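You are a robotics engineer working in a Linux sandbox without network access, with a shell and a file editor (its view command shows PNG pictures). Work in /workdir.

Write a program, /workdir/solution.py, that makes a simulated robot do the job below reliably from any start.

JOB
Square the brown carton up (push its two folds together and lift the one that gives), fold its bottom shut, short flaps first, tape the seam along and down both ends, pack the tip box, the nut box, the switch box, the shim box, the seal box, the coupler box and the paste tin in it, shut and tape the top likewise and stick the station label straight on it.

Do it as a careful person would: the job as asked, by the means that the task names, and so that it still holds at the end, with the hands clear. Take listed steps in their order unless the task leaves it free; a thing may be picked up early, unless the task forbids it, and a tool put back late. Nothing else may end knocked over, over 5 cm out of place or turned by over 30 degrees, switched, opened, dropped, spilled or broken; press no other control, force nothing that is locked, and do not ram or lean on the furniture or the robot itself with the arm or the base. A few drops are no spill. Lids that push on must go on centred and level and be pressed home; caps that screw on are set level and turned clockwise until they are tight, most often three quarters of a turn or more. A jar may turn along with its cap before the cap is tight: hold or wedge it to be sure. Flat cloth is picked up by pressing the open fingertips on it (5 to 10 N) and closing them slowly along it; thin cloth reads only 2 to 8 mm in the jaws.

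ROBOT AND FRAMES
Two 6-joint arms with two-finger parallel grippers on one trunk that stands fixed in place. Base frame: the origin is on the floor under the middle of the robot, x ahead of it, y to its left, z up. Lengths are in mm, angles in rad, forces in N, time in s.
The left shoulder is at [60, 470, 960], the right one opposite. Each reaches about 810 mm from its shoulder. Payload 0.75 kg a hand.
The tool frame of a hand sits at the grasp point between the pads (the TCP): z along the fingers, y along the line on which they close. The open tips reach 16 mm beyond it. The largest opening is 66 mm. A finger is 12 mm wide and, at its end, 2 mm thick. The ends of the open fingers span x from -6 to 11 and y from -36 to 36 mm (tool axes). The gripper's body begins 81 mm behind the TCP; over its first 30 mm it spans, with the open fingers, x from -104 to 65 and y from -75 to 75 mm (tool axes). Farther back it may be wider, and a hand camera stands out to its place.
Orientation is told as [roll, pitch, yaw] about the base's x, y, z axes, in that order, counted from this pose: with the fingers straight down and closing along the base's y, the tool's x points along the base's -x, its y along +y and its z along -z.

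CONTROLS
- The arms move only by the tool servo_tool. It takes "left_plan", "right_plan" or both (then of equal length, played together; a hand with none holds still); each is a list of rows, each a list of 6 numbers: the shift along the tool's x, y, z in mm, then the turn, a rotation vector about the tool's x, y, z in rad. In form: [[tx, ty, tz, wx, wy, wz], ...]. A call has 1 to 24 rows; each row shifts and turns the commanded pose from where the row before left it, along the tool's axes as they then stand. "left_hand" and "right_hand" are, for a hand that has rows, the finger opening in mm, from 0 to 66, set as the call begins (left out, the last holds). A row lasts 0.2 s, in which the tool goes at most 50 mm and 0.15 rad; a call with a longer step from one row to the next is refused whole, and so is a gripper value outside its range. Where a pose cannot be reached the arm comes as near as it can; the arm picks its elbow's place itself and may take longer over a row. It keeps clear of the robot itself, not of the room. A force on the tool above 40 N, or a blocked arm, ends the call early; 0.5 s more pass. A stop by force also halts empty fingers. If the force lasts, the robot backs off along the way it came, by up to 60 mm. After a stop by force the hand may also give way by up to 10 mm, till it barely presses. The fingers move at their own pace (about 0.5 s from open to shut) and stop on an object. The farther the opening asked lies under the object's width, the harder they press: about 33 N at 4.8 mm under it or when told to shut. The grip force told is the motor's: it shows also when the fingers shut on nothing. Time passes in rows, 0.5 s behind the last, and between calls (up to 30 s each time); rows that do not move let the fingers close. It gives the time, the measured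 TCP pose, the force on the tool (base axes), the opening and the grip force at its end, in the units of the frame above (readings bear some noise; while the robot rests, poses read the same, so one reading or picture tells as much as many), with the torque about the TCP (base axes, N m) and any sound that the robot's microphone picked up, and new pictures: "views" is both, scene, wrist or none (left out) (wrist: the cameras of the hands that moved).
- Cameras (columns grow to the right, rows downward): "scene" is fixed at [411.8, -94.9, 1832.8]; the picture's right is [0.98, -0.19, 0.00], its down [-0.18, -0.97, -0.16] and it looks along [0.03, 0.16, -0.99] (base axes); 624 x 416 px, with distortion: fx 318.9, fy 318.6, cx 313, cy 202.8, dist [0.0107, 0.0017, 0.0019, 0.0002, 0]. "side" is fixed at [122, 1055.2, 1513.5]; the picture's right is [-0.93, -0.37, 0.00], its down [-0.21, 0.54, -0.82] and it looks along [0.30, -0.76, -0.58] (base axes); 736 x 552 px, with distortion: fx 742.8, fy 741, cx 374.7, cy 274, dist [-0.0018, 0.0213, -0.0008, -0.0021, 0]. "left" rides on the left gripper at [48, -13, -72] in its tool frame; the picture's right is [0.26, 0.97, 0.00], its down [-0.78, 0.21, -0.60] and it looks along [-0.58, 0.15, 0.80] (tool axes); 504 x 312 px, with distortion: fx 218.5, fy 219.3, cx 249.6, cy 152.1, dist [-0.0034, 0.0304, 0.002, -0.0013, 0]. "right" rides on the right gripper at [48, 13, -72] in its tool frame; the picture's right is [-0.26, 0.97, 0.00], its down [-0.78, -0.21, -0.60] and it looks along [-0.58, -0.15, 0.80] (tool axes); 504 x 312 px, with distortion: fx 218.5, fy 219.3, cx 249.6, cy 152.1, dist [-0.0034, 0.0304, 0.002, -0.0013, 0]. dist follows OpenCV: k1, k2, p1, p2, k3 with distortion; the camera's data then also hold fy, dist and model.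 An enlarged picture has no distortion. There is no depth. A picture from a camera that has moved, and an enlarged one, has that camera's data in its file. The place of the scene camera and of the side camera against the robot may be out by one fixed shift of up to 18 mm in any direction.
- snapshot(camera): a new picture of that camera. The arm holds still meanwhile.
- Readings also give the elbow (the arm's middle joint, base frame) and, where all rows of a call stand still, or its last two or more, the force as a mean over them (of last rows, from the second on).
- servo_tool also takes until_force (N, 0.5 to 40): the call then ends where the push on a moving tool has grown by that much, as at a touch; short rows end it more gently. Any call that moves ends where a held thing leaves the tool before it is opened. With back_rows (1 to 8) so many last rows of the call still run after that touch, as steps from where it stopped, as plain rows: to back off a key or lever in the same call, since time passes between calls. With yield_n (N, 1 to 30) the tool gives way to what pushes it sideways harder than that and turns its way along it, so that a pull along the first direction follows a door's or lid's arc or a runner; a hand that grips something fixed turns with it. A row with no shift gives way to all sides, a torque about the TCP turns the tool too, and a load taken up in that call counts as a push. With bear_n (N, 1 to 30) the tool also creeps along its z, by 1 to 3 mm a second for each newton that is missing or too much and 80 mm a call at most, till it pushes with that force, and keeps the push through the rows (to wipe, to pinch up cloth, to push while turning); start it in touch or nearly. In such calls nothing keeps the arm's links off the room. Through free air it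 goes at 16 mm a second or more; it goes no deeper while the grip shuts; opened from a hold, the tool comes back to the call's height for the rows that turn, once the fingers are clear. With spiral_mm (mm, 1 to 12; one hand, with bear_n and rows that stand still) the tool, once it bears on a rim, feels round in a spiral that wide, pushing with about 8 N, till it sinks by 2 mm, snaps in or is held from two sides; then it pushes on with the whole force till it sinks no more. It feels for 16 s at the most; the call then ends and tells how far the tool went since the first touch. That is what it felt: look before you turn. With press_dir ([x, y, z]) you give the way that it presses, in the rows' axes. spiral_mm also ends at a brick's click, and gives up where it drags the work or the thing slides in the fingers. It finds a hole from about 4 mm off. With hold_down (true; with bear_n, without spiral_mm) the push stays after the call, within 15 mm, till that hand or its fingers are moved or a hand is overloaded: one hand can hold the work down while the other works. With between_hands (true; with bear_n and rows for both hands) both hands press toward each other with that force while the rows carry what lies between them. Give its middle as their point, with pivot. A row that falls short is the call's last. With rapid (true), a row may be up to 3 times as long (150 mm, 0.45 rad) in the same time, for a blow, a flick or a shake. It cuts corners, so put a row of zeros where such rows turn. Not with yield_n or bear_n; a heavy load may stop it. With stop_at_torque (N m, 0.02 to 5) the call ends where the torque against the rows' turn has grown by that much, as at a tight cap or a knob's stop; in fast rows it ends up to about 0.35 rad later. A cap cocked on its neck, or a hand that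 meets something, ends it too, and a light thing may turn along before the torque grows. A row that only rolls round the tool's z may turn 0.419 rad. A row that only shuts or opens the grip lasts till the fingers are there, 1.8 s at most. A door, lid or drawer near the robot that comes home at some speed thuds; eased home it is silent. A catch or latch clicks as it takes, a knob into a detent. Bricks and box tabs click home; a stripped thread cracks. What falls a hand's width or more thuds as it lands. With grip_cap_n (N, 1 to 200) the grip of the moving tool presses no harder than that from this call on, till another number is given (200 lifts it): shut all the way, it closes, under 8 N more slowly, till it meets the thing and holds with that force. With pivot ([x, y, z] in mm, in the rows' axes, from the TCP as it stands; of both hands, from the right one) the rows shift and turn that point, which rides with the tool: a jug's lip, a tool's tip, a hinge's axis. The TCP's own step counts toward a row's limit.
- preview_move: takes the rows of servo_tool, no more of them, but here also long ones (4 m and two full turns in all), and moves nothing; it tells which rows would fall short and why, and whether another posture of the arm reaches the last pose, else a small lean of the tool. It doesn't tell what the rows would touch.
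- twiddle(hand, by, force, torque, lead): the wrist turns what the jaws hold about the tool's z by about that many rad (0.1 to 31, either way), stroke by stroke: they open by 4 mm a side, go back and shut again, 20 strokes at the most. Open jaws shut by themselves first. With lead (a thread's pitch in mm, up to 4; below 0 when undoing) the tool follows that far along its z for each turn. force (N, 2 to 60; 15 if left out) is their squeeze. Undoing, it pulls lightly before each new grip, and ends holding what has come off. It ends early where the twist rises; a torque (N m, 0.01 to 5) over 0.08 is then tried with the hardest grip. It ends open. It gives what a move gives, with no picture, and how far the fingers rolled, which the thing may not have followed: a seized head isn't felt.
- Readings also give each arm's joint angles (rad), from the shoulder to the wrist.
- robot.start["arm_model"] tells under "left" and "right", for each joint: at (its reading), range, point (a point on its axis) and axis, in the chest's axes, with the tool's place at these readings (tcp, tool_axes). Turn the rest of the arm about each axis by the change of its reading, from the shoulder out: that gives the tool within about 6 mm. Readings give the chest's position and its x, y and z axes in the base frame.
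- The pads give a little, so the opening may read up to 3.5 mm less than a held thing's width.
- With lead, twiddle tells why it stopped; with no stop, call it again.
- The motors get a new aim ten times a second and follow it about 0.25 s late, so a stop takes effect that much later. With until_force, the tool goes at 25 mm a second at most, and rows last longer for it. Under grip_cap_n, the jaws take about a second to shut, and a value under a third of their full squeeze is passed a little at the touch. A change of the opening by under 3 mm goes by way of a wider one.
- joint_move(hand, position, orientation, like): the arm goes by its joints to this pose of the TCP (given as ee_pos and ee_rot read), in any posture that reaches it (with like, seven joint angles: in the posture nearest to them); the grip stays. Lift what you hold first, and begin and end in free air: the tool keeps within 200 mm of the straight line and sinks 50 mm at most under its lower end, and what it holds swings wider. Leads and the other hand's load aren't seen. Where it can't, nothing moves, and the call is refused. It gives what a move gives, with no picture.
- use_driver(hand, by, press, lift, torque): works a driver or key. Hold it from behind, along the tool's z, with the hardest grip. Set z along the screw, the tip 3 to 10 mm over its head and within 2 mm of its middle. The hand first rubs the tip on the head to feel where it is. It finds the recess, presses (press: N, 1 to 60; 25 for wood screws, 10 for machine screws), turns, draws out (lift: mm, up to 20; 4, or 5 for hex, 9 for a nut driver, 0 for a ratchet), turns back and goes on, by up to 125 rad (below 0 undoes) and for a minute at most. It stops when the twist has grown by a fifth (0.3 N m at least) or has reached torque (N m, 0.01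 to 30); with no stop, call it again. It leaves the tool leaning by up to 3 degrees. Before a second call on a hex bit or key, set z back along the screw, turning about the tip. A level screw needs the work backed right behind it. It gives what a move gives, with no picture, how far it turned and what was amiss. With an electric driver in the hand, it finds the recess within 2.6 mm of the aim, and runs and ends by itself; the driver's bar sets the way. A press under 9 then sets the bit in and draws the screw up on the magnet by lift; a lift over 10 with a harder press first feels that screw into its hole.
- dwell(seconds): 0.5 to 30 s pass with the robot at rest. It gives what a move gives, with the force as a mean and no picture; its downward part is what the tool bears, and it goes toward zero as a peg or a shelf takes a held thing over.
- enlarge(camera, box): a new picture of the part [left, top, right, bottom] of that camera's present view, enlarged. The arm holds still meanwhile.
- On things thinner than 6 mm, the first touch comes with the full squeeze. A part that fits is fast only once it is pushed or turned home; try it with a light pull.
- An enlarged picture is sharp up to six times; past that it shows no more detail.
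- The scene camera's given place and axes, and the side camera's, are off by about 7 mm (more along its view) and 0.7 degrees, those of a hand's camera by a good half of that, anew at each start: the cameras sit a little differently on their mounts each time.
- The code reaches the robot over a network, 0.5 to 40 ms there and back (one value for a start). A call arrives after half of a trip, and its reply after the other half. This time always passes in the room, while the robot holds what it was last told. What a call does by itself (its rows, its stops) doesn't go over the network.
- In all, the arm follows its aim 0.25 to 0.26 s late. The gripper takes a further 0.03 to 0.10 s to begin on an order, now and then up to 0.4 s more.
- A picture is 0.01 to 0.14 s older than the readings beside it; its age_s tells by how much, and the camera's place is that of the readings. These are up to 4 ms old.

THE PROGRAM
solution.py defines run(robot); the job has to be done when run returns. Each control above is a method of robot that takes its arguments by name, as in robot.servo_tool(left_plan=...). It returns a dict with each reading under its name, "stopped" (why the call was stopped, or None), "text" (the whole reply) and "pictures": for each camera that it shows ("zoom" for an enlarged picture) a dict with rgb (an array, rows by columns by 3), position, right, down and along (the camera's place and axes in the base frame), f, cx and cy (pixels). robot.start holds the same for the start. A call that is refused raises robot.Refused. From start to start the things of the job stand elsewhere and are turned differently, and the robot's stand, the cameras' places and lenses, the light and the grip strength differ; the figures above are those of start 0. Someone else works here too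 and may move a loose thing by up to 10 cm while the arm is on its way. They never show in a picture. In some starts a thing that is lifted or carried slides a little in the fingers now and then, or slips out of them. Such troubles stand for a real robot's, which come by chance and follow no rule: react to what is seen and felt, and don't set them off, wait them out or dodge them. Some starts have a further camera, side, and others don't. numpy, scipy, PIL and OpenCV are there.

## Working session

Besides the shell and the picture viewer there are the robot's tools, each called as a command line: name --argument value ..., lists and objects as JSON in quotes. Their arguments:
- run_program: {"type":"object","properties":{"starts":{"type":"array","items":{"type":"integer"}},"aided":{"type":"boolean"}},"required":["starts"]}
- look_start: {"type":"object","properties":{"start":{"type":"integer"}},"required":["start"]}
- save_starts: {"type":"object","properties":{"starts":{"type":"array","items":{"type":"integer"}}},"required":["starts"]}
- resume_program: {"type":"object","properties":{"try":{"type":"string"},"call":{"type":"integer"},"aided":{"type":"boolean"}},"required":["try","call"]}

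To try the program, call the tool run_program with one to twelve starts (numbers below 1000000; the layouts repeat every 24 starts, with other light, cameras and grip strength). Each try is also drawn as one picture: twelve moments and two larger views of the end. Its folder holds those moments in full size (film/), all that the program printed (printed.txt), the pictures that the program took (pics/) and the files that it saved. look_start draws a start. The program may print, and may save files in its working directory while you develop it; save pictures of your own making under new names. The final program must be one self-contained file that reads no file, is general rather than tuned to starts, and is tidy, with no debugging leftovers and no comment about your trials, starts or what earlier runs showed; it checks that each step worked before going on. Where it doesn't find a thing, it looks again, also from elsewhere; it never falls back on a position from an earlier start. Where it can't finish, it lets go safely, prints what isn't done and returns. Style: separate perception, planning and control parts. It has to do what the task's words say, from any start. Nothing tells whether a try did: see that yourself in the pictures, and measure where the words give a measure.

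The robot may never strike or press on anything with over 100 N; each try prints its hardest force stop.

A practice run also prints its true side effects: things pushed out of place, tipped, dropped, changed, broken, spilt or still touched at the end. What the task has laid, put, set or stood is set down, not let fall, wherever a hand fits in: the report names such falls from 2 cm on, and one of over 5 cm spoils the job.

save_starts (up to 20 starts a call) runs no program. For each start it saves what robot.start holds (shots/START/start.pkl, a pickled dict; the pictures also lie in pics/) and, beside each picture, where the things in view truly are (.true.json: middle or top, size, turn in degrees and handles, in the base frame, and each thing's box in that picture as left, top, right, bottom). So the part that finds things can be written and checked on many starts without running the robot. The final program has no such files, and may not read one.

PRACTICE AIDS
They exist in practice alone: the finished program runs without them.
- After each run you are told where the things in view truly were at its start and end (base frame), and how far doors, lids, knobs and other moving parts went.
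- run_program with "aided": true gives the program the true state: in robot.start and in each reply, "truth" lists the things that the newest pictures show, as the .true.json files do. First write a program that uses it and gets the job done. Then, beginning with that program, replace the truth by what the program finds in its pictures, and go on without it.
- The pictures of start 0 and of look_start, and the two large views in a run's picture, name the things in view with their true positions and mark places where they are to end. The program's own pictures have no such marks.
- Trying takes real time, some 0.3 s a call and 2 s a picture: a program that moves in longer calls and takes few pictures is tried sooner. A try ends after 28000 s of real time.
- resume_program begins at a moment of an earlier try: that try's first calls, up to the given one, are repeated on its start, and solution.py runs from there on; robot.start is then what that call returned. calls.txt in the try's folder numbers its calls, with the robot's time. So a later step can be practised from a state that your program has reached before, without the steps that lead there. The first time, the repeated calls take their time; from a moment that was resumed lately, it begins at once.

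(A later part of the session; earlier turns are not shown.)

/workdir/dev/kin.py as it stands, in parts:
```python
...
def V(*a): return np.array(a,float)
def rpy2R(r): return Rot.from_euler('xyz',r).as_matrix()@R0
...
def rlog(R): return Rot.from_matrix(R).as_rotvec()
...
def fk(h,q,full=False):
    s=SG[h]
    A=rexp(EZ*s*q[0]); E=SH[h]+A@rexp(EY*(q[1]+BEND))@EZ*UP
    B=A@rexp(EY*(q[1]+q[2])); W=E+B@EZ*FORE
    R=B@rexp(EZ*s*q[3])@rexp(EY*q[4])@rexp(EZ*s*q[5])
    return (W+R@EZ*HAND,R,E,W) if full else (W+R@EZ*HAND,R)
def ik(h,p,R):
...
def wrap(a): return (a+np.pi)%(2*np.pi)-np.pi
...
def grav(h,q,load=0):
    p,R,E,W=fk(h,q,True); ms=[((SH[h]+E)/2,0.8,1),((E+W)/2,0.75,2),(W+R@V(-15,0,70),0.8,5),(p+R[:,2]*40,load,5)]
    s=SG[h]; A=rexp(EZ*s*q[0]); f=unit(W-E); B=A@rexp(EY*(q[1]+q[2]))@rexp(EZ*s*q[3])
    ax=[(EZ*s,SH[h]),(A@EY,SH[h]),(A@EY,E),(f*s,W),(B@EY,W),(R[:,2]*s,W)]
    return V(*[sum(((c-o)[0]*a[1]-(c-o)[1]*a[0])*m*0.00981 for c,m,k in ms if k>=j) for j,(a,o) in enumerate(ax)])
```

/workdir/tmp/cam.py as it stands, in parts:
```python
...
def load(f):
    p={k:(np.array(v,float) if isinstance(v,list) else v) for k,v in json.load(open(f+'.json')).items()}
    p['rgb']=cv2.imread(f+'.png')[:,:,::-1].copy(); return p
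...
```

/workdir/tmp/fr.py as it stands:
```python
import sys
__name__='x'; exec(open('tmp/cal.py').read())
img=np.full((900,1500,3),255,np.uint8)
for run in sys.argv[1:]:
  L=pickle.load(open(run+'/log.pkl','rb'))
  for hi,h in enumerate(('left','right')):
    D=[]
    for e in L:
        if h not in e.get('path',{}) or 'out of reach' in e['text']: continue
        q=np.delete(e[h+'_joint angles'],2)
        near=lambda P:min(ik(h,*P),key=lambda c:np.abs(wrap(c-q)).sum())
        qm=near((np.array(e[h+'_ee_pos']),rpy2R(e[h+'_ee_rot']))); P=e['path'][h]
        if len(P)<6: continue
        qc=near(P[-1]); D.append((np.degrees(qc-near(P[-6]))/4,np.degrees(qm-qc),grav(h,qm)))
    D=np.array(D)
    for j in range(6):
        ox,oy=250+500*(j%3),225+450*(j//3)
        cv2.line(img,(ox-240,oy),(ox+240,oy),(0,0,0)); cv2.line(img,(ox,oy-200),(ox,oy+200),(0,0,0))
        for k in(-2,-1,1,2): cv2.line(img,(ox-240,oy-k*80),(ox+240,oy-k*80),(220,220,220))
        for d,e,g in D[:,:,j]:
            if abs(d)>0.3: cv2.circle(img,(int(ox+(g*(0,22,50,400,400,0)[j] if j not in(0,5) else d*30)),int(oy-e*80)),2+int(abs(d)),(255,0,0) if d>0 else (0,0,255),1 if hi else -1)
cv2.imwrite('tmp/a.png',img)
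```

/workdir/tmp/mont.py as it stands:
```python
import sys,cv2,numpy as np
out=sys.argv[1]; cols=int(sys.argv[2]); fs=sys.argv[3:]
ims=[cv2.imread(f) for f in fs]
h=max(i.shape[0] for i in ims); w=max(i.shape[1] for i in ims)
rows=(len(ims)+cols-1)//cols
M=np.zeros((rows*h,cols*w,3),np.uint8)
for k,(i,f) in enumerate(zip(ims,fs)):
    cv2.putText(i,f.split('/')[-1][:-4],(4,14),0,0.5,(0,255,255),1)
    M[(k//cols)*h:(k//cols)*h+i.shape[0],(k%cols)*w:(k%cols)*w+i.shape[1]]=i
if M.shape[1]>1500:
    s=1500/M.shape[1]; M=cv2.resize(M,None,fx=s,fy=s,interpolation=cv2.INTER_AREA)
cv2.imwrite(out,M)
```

run_program --starts '[12,13,16,17]' --aided true

```text
start 12: the program ran to its end; ended at 18 s after 15 calls; force stops 0; side effects: spares right is still touched; spares left is still touched; picture: runs/019_start12/film.png
truly, at the start (base frame, mm): brown carton middle [413.0, 105.0, 742.0], turned -90.0 degrees; tip box middle [298.0, 305.0, 756.0], turned -87.0 degrees; brown carton inside top [368.0, 105.0, 828.0], turned -90.0 degrees; nut box middle [298.0, 410.0, 758.0], turned -94.0 degrees; switch box middle [378.0, 305.0, 754.0], turned -92.0 degrees; shim box middle [378.0, 410.0, 751.0], turned -85.0 degrees; seal box middle [458.0, 305.0, 755.0], turned -88.0 degrees; coupler box middle [458.0, 410.0, 755.0], turned -93.0 degrees; paste tin middle [538.0, 330.0, 757.0], turned -90.0 degrees; station label middle [403.0, -445.0, 815.0], turned -90.0 degrees; brown carton back bottom flap middle [319.0, -65.0, 752.0], turned to 0.0 degrees (shut 90.0, open 0.0); brown carton back wall middle [413.0, -65.0, 752.0], turned to 178.0 degrees (shut 90.0, open 0.0); brown carton front bottom flap middle [319.0, 105.0, 742.0], turned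 to 0.0 degrees (shut 90.0, open 0.0); brown carton left bottom flap middle [323.0, 140.0, 749.0], turned to 0.0 degrees (shut 90.0, open 0.0); brown carton left wall middle [413.0, 140.0, 749.0], turned to 2.0 degrees (shut 90.0, open 0.0); brown carton left top flap middle [503.0, 140.0, 749.0], turned to 0.0 degrees (shut 90.0, open 0.0)
truly, at the end (base frame, mm): brown carton middle [416.0, 116.0, 759.0], turned -89.0 degrees; tip box middle [298.0, 305.0, 756.0], turned -87.0 degrees; brown carton inside top [371.0, 125.0, 845.0], turned -89.0 degrees; nut box middle [298.0, 410.0, 758.0], turned -94.0 degrees; switch box middle [412.0, 317.0, 754.0], turned -98.0 degrees; shim box middle [378.0, 410.0, 751.0], turned -85.0 degrees; seal box middle [458.0, 305.0, 755.0], turned -88.0 degrees; coupler box middle [458.0, 410.0, 755.0], turned -93.0 degrees; paste tin middle [538.0, 330.0, 757.0], turned -90.0 degrees; station label middle [403.0, -445.0, 815.0], turned -90.0 degrees; brown carton right wall middle [419.0, -87.0, 785.0], turned to 2.0 degrees (shut 90.0, open 0.0); brown carton left wall middle [415.0, 152.0, 762.0], turned to 2.0 degrees (shut 90.0, open 0.0); brown carton back wall middle [418.0, -51.0, 788.0], turned to 178.0 degrees (shut 90.0, open 0.0); brown carton right top flap middle [509.0, -86.0, 785.0], turned to -0.0 degrees (shut 90.0, open 0.0); brown carton right bottom flap middle [329.0, -89.0, 785.0], turned to -0.0 degrees (shut 90.0, open 0.0); brown carton left top flap middle [505.0, 153.0, 762.0], turned to 0.0 degrees (shut 90.0, open 0.0)
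truly, parts that move: brown carton back bottom flap turns from 90 (shut) to 0 (open) degrees: 0 at the start, 0 to 0 on the way, 0 at the end; brown carton back wall turns from 90 (shut) to 0 (open) degrees: 178 at the start, 178 to 178 on the way, 178 at the end; brown carton front bottom flap turns from 90 (shut) to 0 (open) degrees: 0 at the start, 0 to 0 on the way, 0 at the end; brown carton left bottom flap turns from 90 (shut) to 0 (open) degrees: 0 at the start, 0 to 0 on the way, 0 at the end; brown carton left wall turns from 90 (shut) to 0 (open) degrees: 2 at the start, 2 to 2 on the way, 2 at the end; brown carton left top flap turns from 90 (shut) to 0 (open) degrees: 0 at the start, 0 to 0 on the way, 0 at the end; brown carton front top flap turns from 90 (shut) to 0 (open) degrees: 0 at the start, 0 to 0 on the way, 0 at the end; brown carton back top flap turns from 90 (shut) to 0 (open) degrees: 0 at the start, 0 to 0 on the way, 0 at the end
t=1.8 l tip [408.7 248.3 795.9] err [-4.   3.2 -4.1] F [-3.5, 2.6, 2.4] g 66.0 0.1 
t=3.6 r tip [ 409.  -172.4  814.1] err [ -3.5  -2.8 -14.9] F [8.1, 4.6, -3.2] g 66.0 0.1 
t=7.6 l tip [410.1 242.3 741.6] err [ -6.4   4.5 -10.3] F [2.9, -2.2, -5.0] g 50.0 0.1 
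t=7.6 r tip [ 411.7 -169.4  753.5] err [-8.7  2.  -6.3] F [-7.1, -2.2, 2.2] g 65.7 0.1 
t=8.8 l tip [412.9 239.6 740.9] err [-0.1  1.6  2.9] F [-4.0, 3.0, 13.9] g 49.4 0.1 
t=11.6 r tip [ 420.7 -144.9  748.1] err [  7.8 -27.1  -9.9] F [-9.4, -17.3, 5.8] g 66.0 0.2 
t=11.6 l tip [415.8 244.  740.6] err [2.7 5.9 2.6] F [-2.9, 6.3, 14.4] g 49.8 0.0 
     C [415.   29.4 747.5] u az 90.8 el 0.8 w [100.   1.   0.] a 2.0 bb=0 bt=0 lb=0 lt=0 res 0.6
t=12.8 r tip [ 422.5 -143.2  749. ] err [  9.8 -27.1 -19.7] F [6.7, -7.8, -1.4] g 66.0 0.1 
t=12.8 l tip [416.6 245.1 740.7] err [3.5 7.  2.7] F [-3.1, 7.1, 14.7] g 49.7 0.0 
     C [416.7  30.8 747.5] u az 90.9 el 0.8 w [100.   2.  -0.] a 2.0 bb=0 bt=0 lb=0 lt=0 res 0.6
t=13.9 r tip [ 418.8 -142.7  758.5] err [  6.2 -25.5 -23.3] F [9.0, -3.3, -5.6] g 66.0 0.3 
t=13.9 l tip [416.5 245.3 740.7] err [3.5 7.2 2.7] F [-3.5, 5.8, 14.9] g 49.6 0.1 
     C [415.   31.1 751.8] u az 90.5 el -0.3 w [100.   1.  -0.] a 2.0 bb=0 bt=0 lb=0 lt=0 res 0.4
t=15.4 r tip [ 420.  -142.7  775.7] err [  7.2 -23.8 -22.4] F [8.1, -4.5, -5.4] g 66.0 0.5 
t=15.4 l tip [416.6 245.3 740.7] err [3.6 7.2 2.7] F [-3.6, 6.0, 13.9] g 49.6 0.1 
     C [415.7  31.3 758.9] u az 90.6 el -2.3 w [100.   1.  -0.] a 2.0 bb=0 bt=0 lb=0 lt=0 res 0.5
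t=16.8 r tip [ 421.1 -142.3  791.5] err [  8.3 -22.7 -22.3] F [8.2, -3.5, -5.1] g 66.0 0.0 
t=16.8 l tip [416.7 245.3 740.7] err [3.6 7.2 2.7] F [-2.6, 6.5, 13.9] g 49.6 0.0 
     C [416.3  31.8 766.6] u az 90.8 el -4.5 w [100.   1.   0.] a 2.0 bb=0 bt=0 lb=0 lt=0 res 0.5
t=17.9 r tip [ 422.6 -141.3  807.9] err [  9.7 -22.2 -21.4] F [8.3, -3.7, -4.3] g 66.0 0.2 
t=17.9 l tip [416.7 245.2 740.7] err [3.6 7.1 2.7] F [-2.9, 4.4, 13.9] g 49.6 0.0 
     C [417.2  32.5 773.7] u az 91.0 el -6.5 w [100.   2.   0.] a 2.0 bb=0 bt=0 lb=0 lt=0 res 0.4

start 13: the program ran to its end; ended at 18 s after 15 calls; force stops 0; side effects: spares is still touched; spares right is still touched; spares left is still touched; picture: runs/019_start13/film.png
truly, at the start (base frame, mm): brown carton middle [413.0, 105.0, 742.0], turned -90.0 degrees; tip box middle [298.0, 305.0, 756.0], turned -87.0 degrees; brown carton inside top [368.0, 105.0, 828.0], turned -90.0 degrees; nut box middle [298.0, 410.0, 758.0], turned -94.0 degrees; switch box middle [378.0, 305.0, 754.0], turned -92.0 degrees; shim box middle [378.0, 410.0, 751.0], turned -85.0 degrees; seal box middle [458.0, 305.0, 755.0], turned -88.0 degrees; coupler box middle [458.0, 410.0, 755.0], turned -93.0 degrees; paste tin middle [538.0, 330.0, 757.0], turned -90.0 degrees; station label middle [403.0, -445.0, 815.0], turned -90.0 degrees; brown carton back bottom flap middle [319.0, -65.0, 752.0], turned to 0.0 degrees (shut 90.0, open 0.0); brown carton front bottom flap middle [319.0, 105.0, 742.0], turned to 0.0 degrees (shut 90.0, open 0.0); brown carton left bottom flap middle [323.0, 140.0, 749.0], turned to 0.0 degrees (shut 90.0, open 0.0); brown carton back wall middle [413.0, -65.0, 752.0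], turned to 178.0 degrees (shut 90.0, open 0.0); brown carton left wall middle [413.0, 140.0, 749.0], turned to 2.0 degrees (shut 90.0, open 0.0); brown carton back top flap middle [507.0, -65.0, 752.0], turned to 0.0 degrees (shut 90.0, open 0.0)
truly, at the end (base frame, mm): brown carton middle [416.0, 120.0, 757.0], turned -91.0 degrees; tip box middle [298.0, 305.0, 756.0], turned -87.0 degrees; brown carton inside top [371.0, 131.0, 843.0], turned -91.0 degrees; nut box middle [298.0, 410.0, 758.0], turned -94.0 degrees; switch box middle [378.0, 305.0, 754.0], turned -92.0 degrees; shim box middle [378.0, 410.0, 751.0], turned -85.0 degrees; seal box middle [458.0, 305.0, 755.0], turned -88.0 degrees; coupler box middle [458.0, 410.0, 755.0], turned -93.0 degrees; paste tin middle [538.0, 330.0, 757.0], turned -90.0 degrees; station label middle [403.0, -445.0, 815.0], turned -90.0 degrees; brown carton right wall middle [413.0, -84.0, 785.0], turned to 2.0 degrees (shut 90.0, open 0.0); brown carton left wall middle [416.0, 155.0, 759.0], turned to 2.0 degrees (shut 90.0, open 0.0); brown carton right top flap middle [503.0, -85.0, 785.0], turned to -0.0 degrees (shut 90.0, open 0.0); brown carton back wall middle [413.0, -48.0, 788.0], turned to 178.0 degrees (shut 90.0, open 0.0); brown carton left top flap middle [506.0, 154.0, 759.0], turned to 0.0 degrees (shut 90.0, open 0.0); brown carton left bottom flap middle [326.0, 157.0, 759.0], turned to 0.0 degrees (shut 90.0, open 0.0)
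truly, parts that move: brown carton back bottom flap turns from 90 (shut) to 0 (open) degrees: 0 at the start, 0 to 0 on the way, 0 at the end; brown carton front bottom flap turns from 90 (shut) to 0 (open) degrees: 0 at the start, 0 to 0 on the way, 0 at the end; brown carton left bottom flap turns from 90 (shut) to 0 (open) degrees: 0 at the start, 0 to 0 on the way, 0 at the end; brown carton back wall turns from 90 (shut) to 0 (open) degrees: 178 at the start, 178 to 178 on the way, 178 at the end; brown carton left wall turns from 90 (shut) to 0 (open) degrees: 2 at the start, 2 to 2 on the way, 2 at the end; brown carton back top flap turns from 90 (shut) to 0 (open) degrees: 0 at the start, 0 to 0 on the way, 0 at the end; brown carton left top flap turns from 90 (shut) to 0 (open) degrees: 0 at the start, 0 to 0 on the way, 0 at the end; brown carton front top flap turns from 90 (shut) to 0 (open) degrees: 0 at the start, 0 to 0 on the way, 0 at the end
t=2.0 l tip [412.4 246.9 798.4] err [-0.5  1.8 -1.6] F [1.4, -1.1, 3.6] g 65.9 0.0 
t=4.4 r tip [ 408.9 -203.2  806.6] err [ -3.7  -1.9 -13.4] F [8.8, 5.1, -3.6] g 65.9 0.0 
t=8.3 l tip [411.5 237.5 747.7] err [-7.5  3.8 -7.7] F [-4.5, 2.6, 0.6] g 50.0 0.1 
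t=8.3 r tip [ 411.6 -197.4  747. ] err [-5.8  9.9  1.5] F [-2.1, 2.6, 7.2] g 39.7 0.1 
t=9.7 l tip [412.5 237.5 741.1] err [-0.5 -0.5  3.1] F [-4.7, 2.8, 14.7] g 49.8 0.1 
t=12.6 r tip [ 424.2 -179.3  743. ] err [ 11.3 -29.9  -6. ] F [-8.2, -16.5, 9.3] g 39.7 0.0 
t=12.6 l tip [417.1 244.1 741.2] err [4.  6.  3.2] F [-3.2, 5.1, 13.3] g 50.0 0.1 
     C [417.5  29.3 746.7] u az 90.3 el 0.2 w [100.   1.  -0.] a 2.0 bt=0 lb=0 lt=0 res 0.5
t=13.6 r tip [ 420.5 -174.9  743.3] err [  7.8 -27.8 -14.4] F [-3.1, -11.3, -1.0] g 39.9 0.1 
t=13.6 l tip [418.6 246.8 741.1] err [5.5 8.8 3.1] F [-1.4, 6.5, 16.5] g 50.0 0.1 
     C [415.9  32.3 747.2] u az 89.6 el -0.1 w [100.  -1.  -0.] a 2.0 bt=0 lb=0 lt=0 res 0.5
t=14.7 r tip [ 419.2 -173.1  747.9] err [  6.5 -25.3 -21.5] F [8.2, -4.9, -4.9] g 39.9 0.0 
t=14.7 l tip [419.5 248.5 741.1] err [ 6.4 10.4  3.1] F [-0.7, 6.9, 15.8] g 50.0 0.1 
     C [415.3  34.1 749.3] u az 89.4 el -0.6 w [100.  -1.  -0.] a 2.0 bt=0 lb=0 lt=0 res 0.6
t=15.9 r tip [ 418.7 -172.2  763.1] err [  6.  -23.4 -20.9] F [6.4, -4.9, -5.0] g 39.9 0.1 
t=15.9 l tip [419.5 248.5 741.1] err [ 6.4 10.4  3.1] F [-1.0, 5.6, 15.0] g 50.0 0.2 
     C [415.1  34.3 757. ] u az 89.4 el -2.8 w [100.  -1.   0.] a 2.0 bt=0 lb=0 lt=0 res 0.5
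t=17.0 r tip [ 418.3 -171.2  776.7] err [  5.6 -22.5 -21.5] F [9.5, -3.7, -3.9] g 39.9 0.0 
t=17.0 l tip [419.5 248.5 741.1] err [ 6.4 10.4  3.1] F [0.0, 7.0, 15.1] g 50.0 0.1 
     C [414.9  34.9 764.1] u az 89.3 el -4.8 w [100.  -1.   0.] a 2.0 bt=0 lb=0 lt=0 res 0.6
t=18.1 r tip [ 417.8 -169.   792.9] err [  5.  -21.8 -19. ] F [8.9, -3.9, -3.9] g 40.1 0.0 
t=18.1 l tip [419.5 248.5 741.1] err [ 6.4 10.4  3.1] F [0.0, 7.3, 15.2] g 50.0 0.4 
     C [414.5  36.  772.5] u az 89.2 el -7.3 w [100.  -1.  -0.] a 2.0 bt=0 lb=0 lt=0 res 0.4

start 16: the program ran to its end; ended at 217 s after 92 calls; force stops 0; side effects: none; picture: runs/019_start16/film.png
truly, at the start (base frame, mm): brown carton middle [413.0, 105.0, 742.0], turned -90.0 degrees; tip box middle [298.0, 305.0, 756.0], turned -87.0 degrees; brown carton inside top [368.0, 105.0, 828.0], turned -90.0 degrees; nut box middle [298.0, 410.0, 758.0], turned -94.0 degrees; switch box middle [378.0, 305.0, 754.0], turned -92.0 degrees; shim box middle [378.0, 410.0, 751.0], turned -85.0 degrees; seal box middle [458.0, 305.0, 755.0], turned -88.0 degrees; coupler box middle [458.0, 410.0, 755.0], turned -93.0 degrees; paste tin middle [538.0, 330.0, 757.0], turned -90.0 degrees; station label middle [403.0, -445.0, 815.0], turned -90.0 degrees; brown carton back bottom flap middle [319.0, -65.0, 752.0], turned to 0.0 degrees (shut 90.0, open 0.0); brown carton front bottom flap middle [319.0, 105.0, 742.0], turned to 0.0 degrees (shut 90.0, open 0.0); brown carton back wall middle [413.0, -65.0, 752.0], turned to 178.0 degrees (shut 90.0, open 0.0); brown carton left bottom flap middle [323.0, 140.0, 749.0], turned to 0.0 degrees (shut 90.0, open 0.0); brown carton left wall middle [413.0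, 140.0, 749.0], turned to 2.0 degrees (shut 90.0, open 0.0); brown carton back top flap middle [507.0, -65.0, 752.0], turned to 0.0 degrees (shut 90.0, open 0.0)
truly, at the end (base frame, mm): brown carton middle [413.0, 105.0, 742.0], turned -90.0 degrees; tip box middle [298.0, 305.0, 756.0], turned -87.0 degrees; brown carton inside top [368.0, 105.0, 828.0], turned -90.0 degrees; nut box middle [298.0, 410.0, 758.0], turned -94.0 degrees; switch box middle [378.0, 305.0, 754.0], turned -92.0 degrees; shim box middle [378.0, 410.0, 751.0], turned -85.0 degrees; seal box middle [458.0, 305.0, 755.0], turned -88.0 degrees; coupler box middle [458.0, 410.0, 755.0], turned -93.0 degrees; paste tin middle [538.0, 330.0, 757.0], turned -90.0 degrees; station label middle [403.0, -445.0, 815.0], turned -90.0 degrees; brown carton back wall middle [413.0, -65.0, 752.0], turned to 178.0 degrees (shut 90.0, open 0.0); brown carton back top flap middle [507.0, -65.0, 752.0], turned to 0.0 degrees (shut 90.0, open 0.0); brown carton back bottom flap middle [319.0, -65.0, 752.0], turned to 0.0 degrees (shut 90.0, open 0.0); red tape gun middle [431.0, -288.0, 769.0], turned 5.0 degrees; brown carton left wall middle [413.0, 140.0, 749.0], turned to 2.0 degrees (shut 90.0, open 0.0); brown carton left top flap middle [503.0, 140.0, 749.0], turned to 0.0 degrees (shut 90.0, open 0.0)
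truly, parts that move: brown carton back bottom flap turns from 90 (shut) to 0 (open) degrees: 0 at the start, 0 to 0 on the way, 0 at the end; brown carton front bottom flap turns from 90 (shut) to 0 (open) degrees: 0 at the start, 0 to 0 on the way, 0 at the end; brown carton back wall turns from 90 (shut) to 0 (open) degrees: 178 at the start, 178 to 178 on the way, 178 at the end; brown carton left bottom flap turns from 90 (shut) to 0 (open) degrees: 0 at the start, 0 to 0 on the way, 0 at the end; brown carton left wall turns from 90 (shut) to 0 (open) degrees: 2 at the start, 2 to 2 on the way, 2 at the end; brown carton back top flap turns from 90 (shut) to 0 (open) degrees: 0 at the start, 0 to 0 on the way, 0 at the end; brown carton left top flap turns from 90 (shut) to 0 (open) degrees: 0 at the start, 0 to 0 on the way, 0 at the end; brown carton front top flap turns from 90 (shut) to 0 (open) degrees: 0 at the start, 0 to 0 on the way, 0 at the end
t=1.0 l tip [351.9 400.4 979.6] err [-0.5  0.4 -4.6] F [6.6, -1.5, 2.1] g 65.9 0.1 
t=3.3 r tip [ 352.4 -399.2  978.9] err [ 0.   0.8 -5.3] F [6.9, 2.6, 3.3] g 65.9 0.0

start 17: the program ran to its end; ended at 214 s after 92 calls; force stops 0; side effects: none; picture: runs/019_start17/film.png
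truly, at the start (base frame, mm): brown carton middle [413.0, 105.0, 742.0], turned -90.0 degrees; tip box middle [298.0, 305.0, 756.0], turned -87.0 degrees; brown carton inside top [368.0, 105.0, 828.0], turned -90.0 degrees; nut box middle [298.0, 410.0, 758.0], turned -94.0 degrees; switch box middle [378.0, 305.0, 754.0], turned -92.0 degrees; shim box middle [378.0, 410.0, 751.0], turned -85.0 degrees; seal box middle [458.0, 305.0, 755.0], turned -88.0 degrees; coupler box middle [458.0, 410.0, 755.0], turned -93.0 degrees; paste tin middle [538.0, 330.0, 757.0], turned -90.0 degrees; station label middle [403.0, -445.0, 815.0], turned -90.0 degrees; brown carton back bottom flap middle [319.0, -65.0, 752.0], turned to 0.0 degrees (shut 90.0, open 0.0); brown carton front bottom flap middle [319.0, 105.0, 742.0], turned to 0.0 degrees (shut 90.0, open 0.0); brown carton left bottom flap middle [323.0, 140.0, 749.0], turned to 0.0 degrees (shut 90.0, open 0.0); brown carton back wall middle [413.0, -65.0, 752.0], turned to 178.0 degrees (shut 90.0, open 0.0); brown carton left wall middle [413.0, 140.0, 749.0], turned to 2.0 degrees (shut 90.0, open 0.0); brown carton back top flap middle [507.0, -65.0, 752.0], turned to 0.0 degrees (shut 90.0, open 0.0)
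truly, at the end (base frame, mm): brown carton middle [413.0, 105.0, 742.0], turned -90.0 degrees; tip box middle [298.0, 305.0, 756.0], turned -87.0 degrees; brown carton inside top [368.0, 105.0, 828.0], turned -90.0 degrees; nut box middle [298.0, 410.0, 758.0], turned -94.0 degrees; switch box middle [378.0, 305.0, 754.0], turned -92.0 degrees; shim box middle [378.0, 410.0, 751.0], turned -85.0 degrees; seal box middle [458.0, 305.0, 755.0], turned -88.0 degrees; coupler box middle [458.0, 410.0, 755.0], turned -93.0 degrees; paste tin middle [538.0, 330.0, 757.0], turned -90.0 degrees; station label middle [403.0, -445.0, 815.0], turned -90.0 degrees; brown carton back top flap middle [507.0, -65.0, 752.0], turned to 0.0 degrees (shut 90.0, open 0.0); brown carton back wall middle [413.0, -65.0, 752.0], turned to 178.0 degrees (shut 90.0, open 0.0); red tape gun middle [431.0, -288.0, 769.0], turned 5.0 degrees; brown carton back bottom flap middle [319.0, -65.0, 752.0], turned to 0.0 degrees (shut 90.0, open 0.0); brown carton left top flap middle [503.0, 140.0, 749.0], turned to 0.0 degrees (shut 90.0, open 0.0); brown carton front top flap middle [507.0, 105.0, 742.0], turned to 0.0 degrees (shut 90.0, open 0.0)
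truly, parts that move: brown carton back bottom flap turns from 90 (shut) to 0 (open) degrees: 0 at the start, 0 to 0 on the way, 0 at the end; brown carton front bottom flap turns from 90 (shut) to 0 (open) degrees: 0 at the start, 0 to 0 on the way, 0 at the end; brown carton left bottom flap turns from 90 (shut) to 0 (open) degrees: 0 at the start, 0 to 0 on the way, 0 at the end; brown carton back wall turns from 90 (shut) to 0 (open) degrees: 178 at the start, 178 to 178 on the way, 178 at the end; brown carton left wall turns from 90 (shut) to 0 (open) degrees: 2 at the start, 2 to 2 on the way, 2 at the end; brown carton back top flap turns from 90 (shut) to 0 (open) degrees: 0 at the start, 0 to 0 on the way, 0 at the end; brown carton left top flap turns from 90 (shut) to 0 (open) degrees: 0 at the start, 0 to 0 on the way, 0 at the end; brown carton front top flap turns from 90 (shut) to 0 (open) degrees: 0 at the start, 0 to 0 on the way, 0 at the end
t=1.1 l tip [351.6 398.9 979. ] err [-0.8 -1.1 -5.2] F [7.3, -2.8, 2.3] g 66.0 0.0 
t=3.6 r tip [ 352.6 -398.8  979.3] err [ 0.2  1.3 -4.9] F [7.0, 2.2, 2.1] g 66.0 0.1
```

```bash
cd /workdir && cut -c1-230 runs/007_start12/printed.txt; sed -i "s/if len(P)<6: continue/if len(P)<6 or 'slow' not in e: continue/; s/if abs(d)>0.3/if abs(d)>0.1/" tmp/fr.py; python3 tmp/fr.py runs/019_start16 runs/019_start17;  python3 tmp/mont.py tmp/b.png 3 runs/007_start12/pics/0{07,10,12}_zoom.png runs/019_start13/pics/*zoom.png
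```

```text
t=1.7 l tip [398.3 240.2 798.4] err [-1.6  0.1 -1.6] F [0.9, 0.1, 3.1] g 66.0 0.1 
t=4.2 r tip [ 385.  -206.8  787.9] err [ -4.6  -1.5 -11.9] F [7.7, 4.8, -4.3] g 66.0 0.1 
t=5.8 r tip [ 385.  -207.1  788.1] err [ -4.7  -1.9 -11.7] F [7.0, 4.5, -3.9] g 0.0 16.8 
t=6.7 l tip [397.4 237.8 745.5] err [-2.5  1.7 -0.5] F [0.6, -0.3, 3.4] g 50.0 0.1 
t=6.7 r tip [ 386.6 -201.8  742.1] err [-3.4 -1.7 -1.8] F [-1.1, -2.0, 7.4] g 0.0 16.9 
t=8.4 l tip [396.  232.4 742.4] err [0. 0. 0.] F [-0.7, -0.2, -0.9] g 50.0 0.0 ['stopped in row 4 (right hand): the force on the tool passed its limit at 43 N (the readings are from after the stop); the commanded pose is now the m
t=8.4 r tip [ 387.5 -200.7  741.9] err [0. 0. 0.] F [-4.4, -3.3, 8.8] g 0.0 0.0 ['stopped in row 4 (right hand): the force on the tool passed its limit at 43 N (the readings are from after the stop); the commanded pose is now the 
     bbf=0 bro[411.0, 103.0, 742.0] y-89.0 t0 bw=178 lbf=0 ltf=0 lw=2 red[431.0, -288.0, 769.0] y5.0 t0
t=11.3 r tip [ 392.  -183.1  774. ] err [ 2.  -6.8 -6.9] F [7.1, 1.9, -6.1] g 0.0 0.1 
     bbf=0 bro[414.0, 107.0, 750.0] y-89.0 t4 bw=178 lbf=0 ltf=0 lw=2 red[431.0, -288.0, 769.0] y5.0 t0
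t=11.3 l tip [397.9 235.4 741.8] err [ 1.8  3.  -0.5] F [1.1, 2.4, 2.0] g 50.0 0.0 
t=14.2 r tip [ 397.4 -132.   855.8] err [  7.2 -10.3  -7. ] F [5.3, -0.7, -3.4] g 0.0 0.0 
     bbf=0 bro[421.0, 115.0, 743.0] y-88.0 t1 bw=139 fbf=0 lbf=0 ltf=0 lw=40
t=14.2 l tip [403.9 244.9 742. ] err [ 7.7 12.4 -0.3] F [0.6, 6.2, 4.5] g 50.0 0.1 
t=16.0 r tip [395.6 -82.1 894.1] err [ 5.4 -8.8  2. ] F [-4.8, -7.3, 6.0] g 0.0 0.0 
     bbf=0 bro[421.0, 114.0, 742.0] y-88.0 t0 bw=116 lbf=0 ltf=0 lw=63 rtf=0
t=16.0 l tip [403.8 244.8 742.1] err [ 7.6 12.3 -0.2] F [1.3, 6.2, 3.4] g 50.1 0.0 
t=19.6 r tip [ 388.5 -172.   795.8] err [-1.4 -3.7  2.2] F [-5.0, -3.9, 2.0] g 0.0 0.1 
     bbf=0 bro[416.0, 104.0, 742.0] y-87.0 t0 bw=167 lbf=0 ltf=0 lw=12 red[431.0, -288.0, 769.0] y5.0 t0
t=19.6 l tip [396.9 233.2 742.4] err [0.8 0.8 0.1] F [-0.5, 0.7, 1.7] g 50.0 0.0 
```

View /workdir/tmp/b.png

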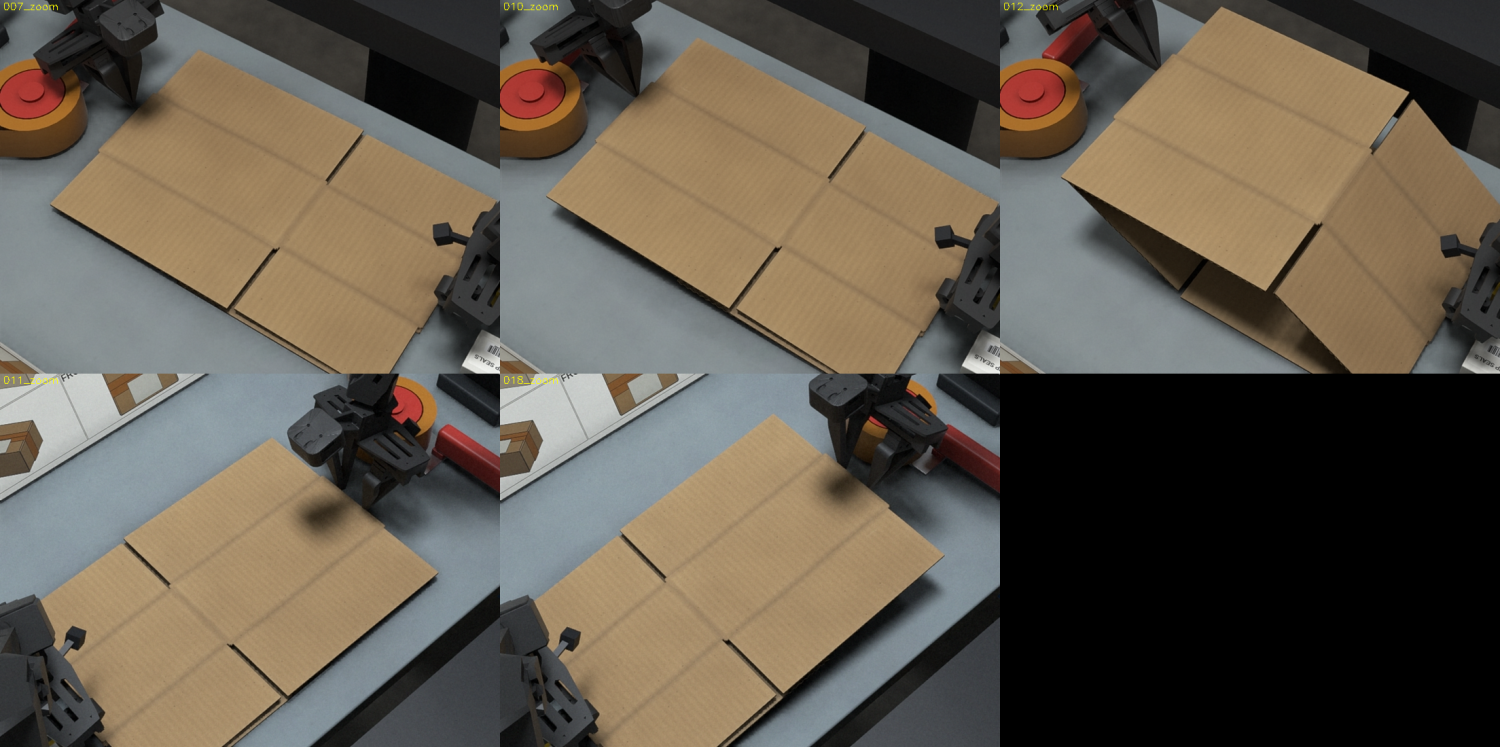

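```bash
cd /workdir && cat > tmp/fr2.py <<'E'
import sys
exec(open('dev/kin.py').read()); np.set_printoptions(precision=2)
for run in sys.argv[1:]:
  L=pickle.load(open(run+'/log.pkl','rb'))
  for hi,h in enumerate(('left','right')):
    D=[]
    for e in L:
        if 'slow' not in e: continue
        q=np.delete(e[h+'_joint angles'],2)
        near=lambda P:min(ik(h,*P),key=lambda c:np.abs(wrap(c-q)).sum())
        qm=near((np.array(e[h+'_ee_pos']),rpy2R(e[h+'_ee_rot']))); P=e['path'][h]
        qc=near(P[-1]); D.append((np.sign(qc-near(P[0])),np.degrees(qm-qc),grav(h,qm)))
    D=np.array(D); o=''
    for j in range(6):
        d,e,g=D[:,:,j].T
        if j in(1,2): A=np.c_[g*(d<0),g*(d>0)] if j==2 else np.c_[g*(d<0),g*(d>0),-d]
        elif j in(3,4): A=np.c_[-d,g,-d*np.abs(g)]
        else: A=np.c_[-d]
        x=np.linalg.lstsq(A,e,rcond=None)[0]; o+=f' j{j} {x} sd{np.std(e-A@x):.2f}'
    print(h[0],o)
E
python3 tmp/fr2.py runs/019_start16 runs/019_start17
```

```text
l  j0 [0.16] sd0.17 j1 [0.25 0.13 0.31] sd0.27 j2 [ 0.16 -0.06] sd0.49 j3 [ 0.3   0.8  -0.46] sd0.22 j4 [ 0.25  0.85 -0.09] sd0.32 j5 [0.14] sd0.30
r  j0 [0.12] sd0.17 j1 [0.23 0.16 0.51] sd0.32 j2 [ 0.23 -0.03] sd0.52 j3 [0.14 0.32 0.36] sd0.20 j4 [ 0.28  0.34 -1.03] sd0.34 j5 [0.02] sd0.28
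l  j0 [0.15] sd0.12 j1 [0.23 0.07 0.22] sd0.15 j2 [0.3  0.06] sd0.22 j3 [ 0.23  0.87 -0.09] sd0.20 j4 [ 0.21  0.14 -0.34] sd0.21 j5 [0.15] sd0.25
r  j0 [0.11] sd0.14 j1 [0.27 0.06 0.1 ] sd0.20 j2 [0.24 0.05] sd0.30 j3 [0.03 0.17 0.84] sd0.29 j4 [0.05 0.66 0.46] sd0.29 j5 [-0.02] sd0.47
```

```bash
cd /workdir && cat > tmp/fr3.py <<'E'
import sys
exec(open('dev/kin.py').read()); np.set_printoptions(precision=1)
for run,h in(('runs/019_start16','left'),('runs/019_start17','right')):
    L=pickle.load(open(run+'/log.pkl','rb')); k=0
    for e in L:
        if 'slow' not in e: continue
        k+=1
        if k%3: continue
        q=np.delete(e[h+'_joint angles'],2)
        near=lambda P:min(ik(h,*P),key=lambda c:np.abs(wrap(c-q)).sum())
        m=(np.array(e[h+'_ee_pos']),rpy2R(e[h+'_ee_rot'])); qm=near(m); P=e['path'][h]
        qc=near(P[-1]); d=np.sign(qc-near(P[0])); g=grav(h,qm)
        lag=-d*0.15+V(0,0.25 if d[1]<0 else 0.06,0.24 if d[2]<0 else 0.06,0.5,0.5,0)*g
        X=fk(h,qm-np.radians(lag))
        print(k,d.astype(int),np.degrees(qm-qc),'rest',X[0]-P[-1][0],np.degrees(rlog(P[-1][1].T@X[1])))
E
python3 tmp/fr3.py
```

```text
3 [1 1 1 1 1 1] [-0.4  0.3 -0.1  0.  -0.  -0.4] rest [1.2 1.5 0.8] [ 0.1  0.  -0. ]
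6 [ 1  1 -1  1  1  1] [-0.2  0.4  1.  -0.3 -0.7 -0.4] rest [ 2.  -0.4 -0.6] [ 0.4 -0.4  0.2]
9 [ 1  1 -1 -1  1  1] [-0.1  0.3  0.8 -0.1 -0.1  0.2] rest [ 0.6 -0.3 -0.2] [ 0.1  0.1 -0.2]
12 [-1 -1  1  1  1 -1] [ 0.2  1.5 -0.3 -0.3  0.   0.3] rest [ 1.1 -1.1 -0.1] [-0.1 -0.  -0. ]
15 [-1  1 -1 -1 -1  1] [ 0.2  0.3  0.7 -0.3  0.3  0.4] rest [1.4 0.3 0.4] [-0.2  0.  -0.1]
18 [ 1  1 -1  1 -1  1] [-0.3  0.3  1.1 -0.1  0.1 -0.3] rest [ 0.8  0.9 -1.1] [-0.1 -0.   0.2]
21 [ 1  1 -1  1 -1  1] [ 0.   1.2 -0.7 -0.3  0.9  0. ] rest [ 1.3 -2.5  0.2] [-0.1  0.1 -0. ]
24 [ 1  1  1  1 -1  1] [-0.2  0.4  0.1 -0.3  0.2 -0.1] rest [ 0.3  0.5 -0.9] [-0.   0.1 -0.1]
27 [-1 -1 -1 -1  1  1] [ 0.1  1.1  0.8  0.3  0.  -0.1] rest [ 0.5 -0.4  1.4] [ 0.2 -0.1 -0.2]
30 [-1  1 -1 -1 -1  1] [0.2 0.2 0.5 0.2 0.6 0. ] rest [1.2 0.2 2.6] [-0.2 -0.2 -0.3]
33 [ 1 -1  1 -1 -1 -1] [ 0.   1.6 -0.4  0.   0.6  0.8] rest [ 0.4 -1.2  0.4] [-0.1  0.3 -0.5]
36 [ 1  1 -1 -1 -1  1] [ 0.1  0.5  0.4 -0.1  0.8  0.5] rest [ 0.8 -1.5  0.8] [-0.2  0.2 -0.3]
39 [ 1 -1 -1 -1 -1 -1] [-0.1  1.8  0.3 -0.3  0.6  0.7] rest [ 2.  -1.6 -0.2] [ 0.1  0.3 -0.2]
42 [-1  1 -1 -1 -1  1] [ 0.2  0.2  0.5 -0.1  0.7 -0. ] rest [ 0.3 -0.2  1.7] [0.1 0.1 0.1]
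45 [ 1 -1 -1  1 -1  1] [ 0.1  1.8  0.6 -0.5  0.4  0.5] rest [ 1.  -1.9  0.2] [-0.1  0.1 -0.2]
3 [-1 -1  1  1 -1 -1] [ 0.1  1.8 -0.3 -0.1  0.5 -0.1] rest [ 0.8  0.3 -0.6] [-0.1  0.2 -0.1]
6 [ 1  1 -1  1  1 -1] [-0.1  0.1  1.  -0.1 -0.   0.1] rest [-0.3  0.4  0.7] [-0.1 -0.1 -0. ]
9 [ 1 -1 -1 -1 -1  1] [-0.1  1.3  1.3  0.1  0.1 -0.1] rest [-0.5 -0.1 -0.2] [-0.  -0.1 -0.1]
12 [-1  1  1 -1 -1 -1] [ 0.1  0.2  0.3  0.6 -0.2 -0.8] rest [-0.5  0.1 -1.2] [ 0.1 -0.2 -0.3]
15 [ 1 -1 -1  1 -1 -1] [-0.1  1.3  1.3 -0.1 -0.2  0. ] rest [-0.1  0.2  0.3] [-0.2 -0.3 -0.1]
18 [-1  1  1 -1  1 -1] [ 0.   0.2  0.1  0.1 -0.1 -0.1] rest [ 0.4 -0.8 -0.3] [ 0.   0.  -0.2]
21 [-1  1  1  1 -1 -1] [ 0.2  0.1  0.6 -0.3 -0.3  0.2] rest [-0.2 -0.6 -0.8] [ 0.2 -0.   0. ]
24 [-1  1  1  1  1 -1] [ 0.2  0.4  0.1 -0.3  0.1  0.6] rest [-0.6 -0.9 -1.8] [-0.   0.4  0.4]
27 [-1  1  1 -1 -1  1] [ 0.1  0.3  0.1 -0.4  0.1  0.5] rest [ 0.2 -1.7 -0.8] [0.1 0.3 0.5]
30 [ 1  1 -1  1  1  1] [-0.   0.2  0.8 -0.4  0.2  0.4] rest [-0.6 -0.   0.5] [0.3 0.1 0.4]
33 [-1 -1  1 -1 -1  1] [ 0.2  1.1  0.3 -0.9  0.2  1.3] rest [-1.2 -1.4 -0.6] [0.4 0.1 0.5]
36 [ 1  1  1 -1  1 -1] [-0.1 -0.2  0.9  0.2 -0.5  0.8] rest [-2.5 -0.6 -0.1] [-0.   0.1  0.6]
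39 [ 1 -1 -1 -1  1  1] [-0.2  2.1  0.8  0.   0.1  0.5] rest [ 0.7 -0.4 -0.2] [0.  0.1 0.7]
42 [-1  1  1  1  1  1] [ 0.5  0.2 -0.  -0.2 -0.1  0.8] rest [-1.   1.5  0.1] [ 0.1 -0.1  0.6]
45 [ 1 -1 -1  1 -1 -1] [-0.1  2.6  0.  -0.4  0.6  0.8] rest [1.6 1.2 1. ] [0.2 0.  0.6]
```

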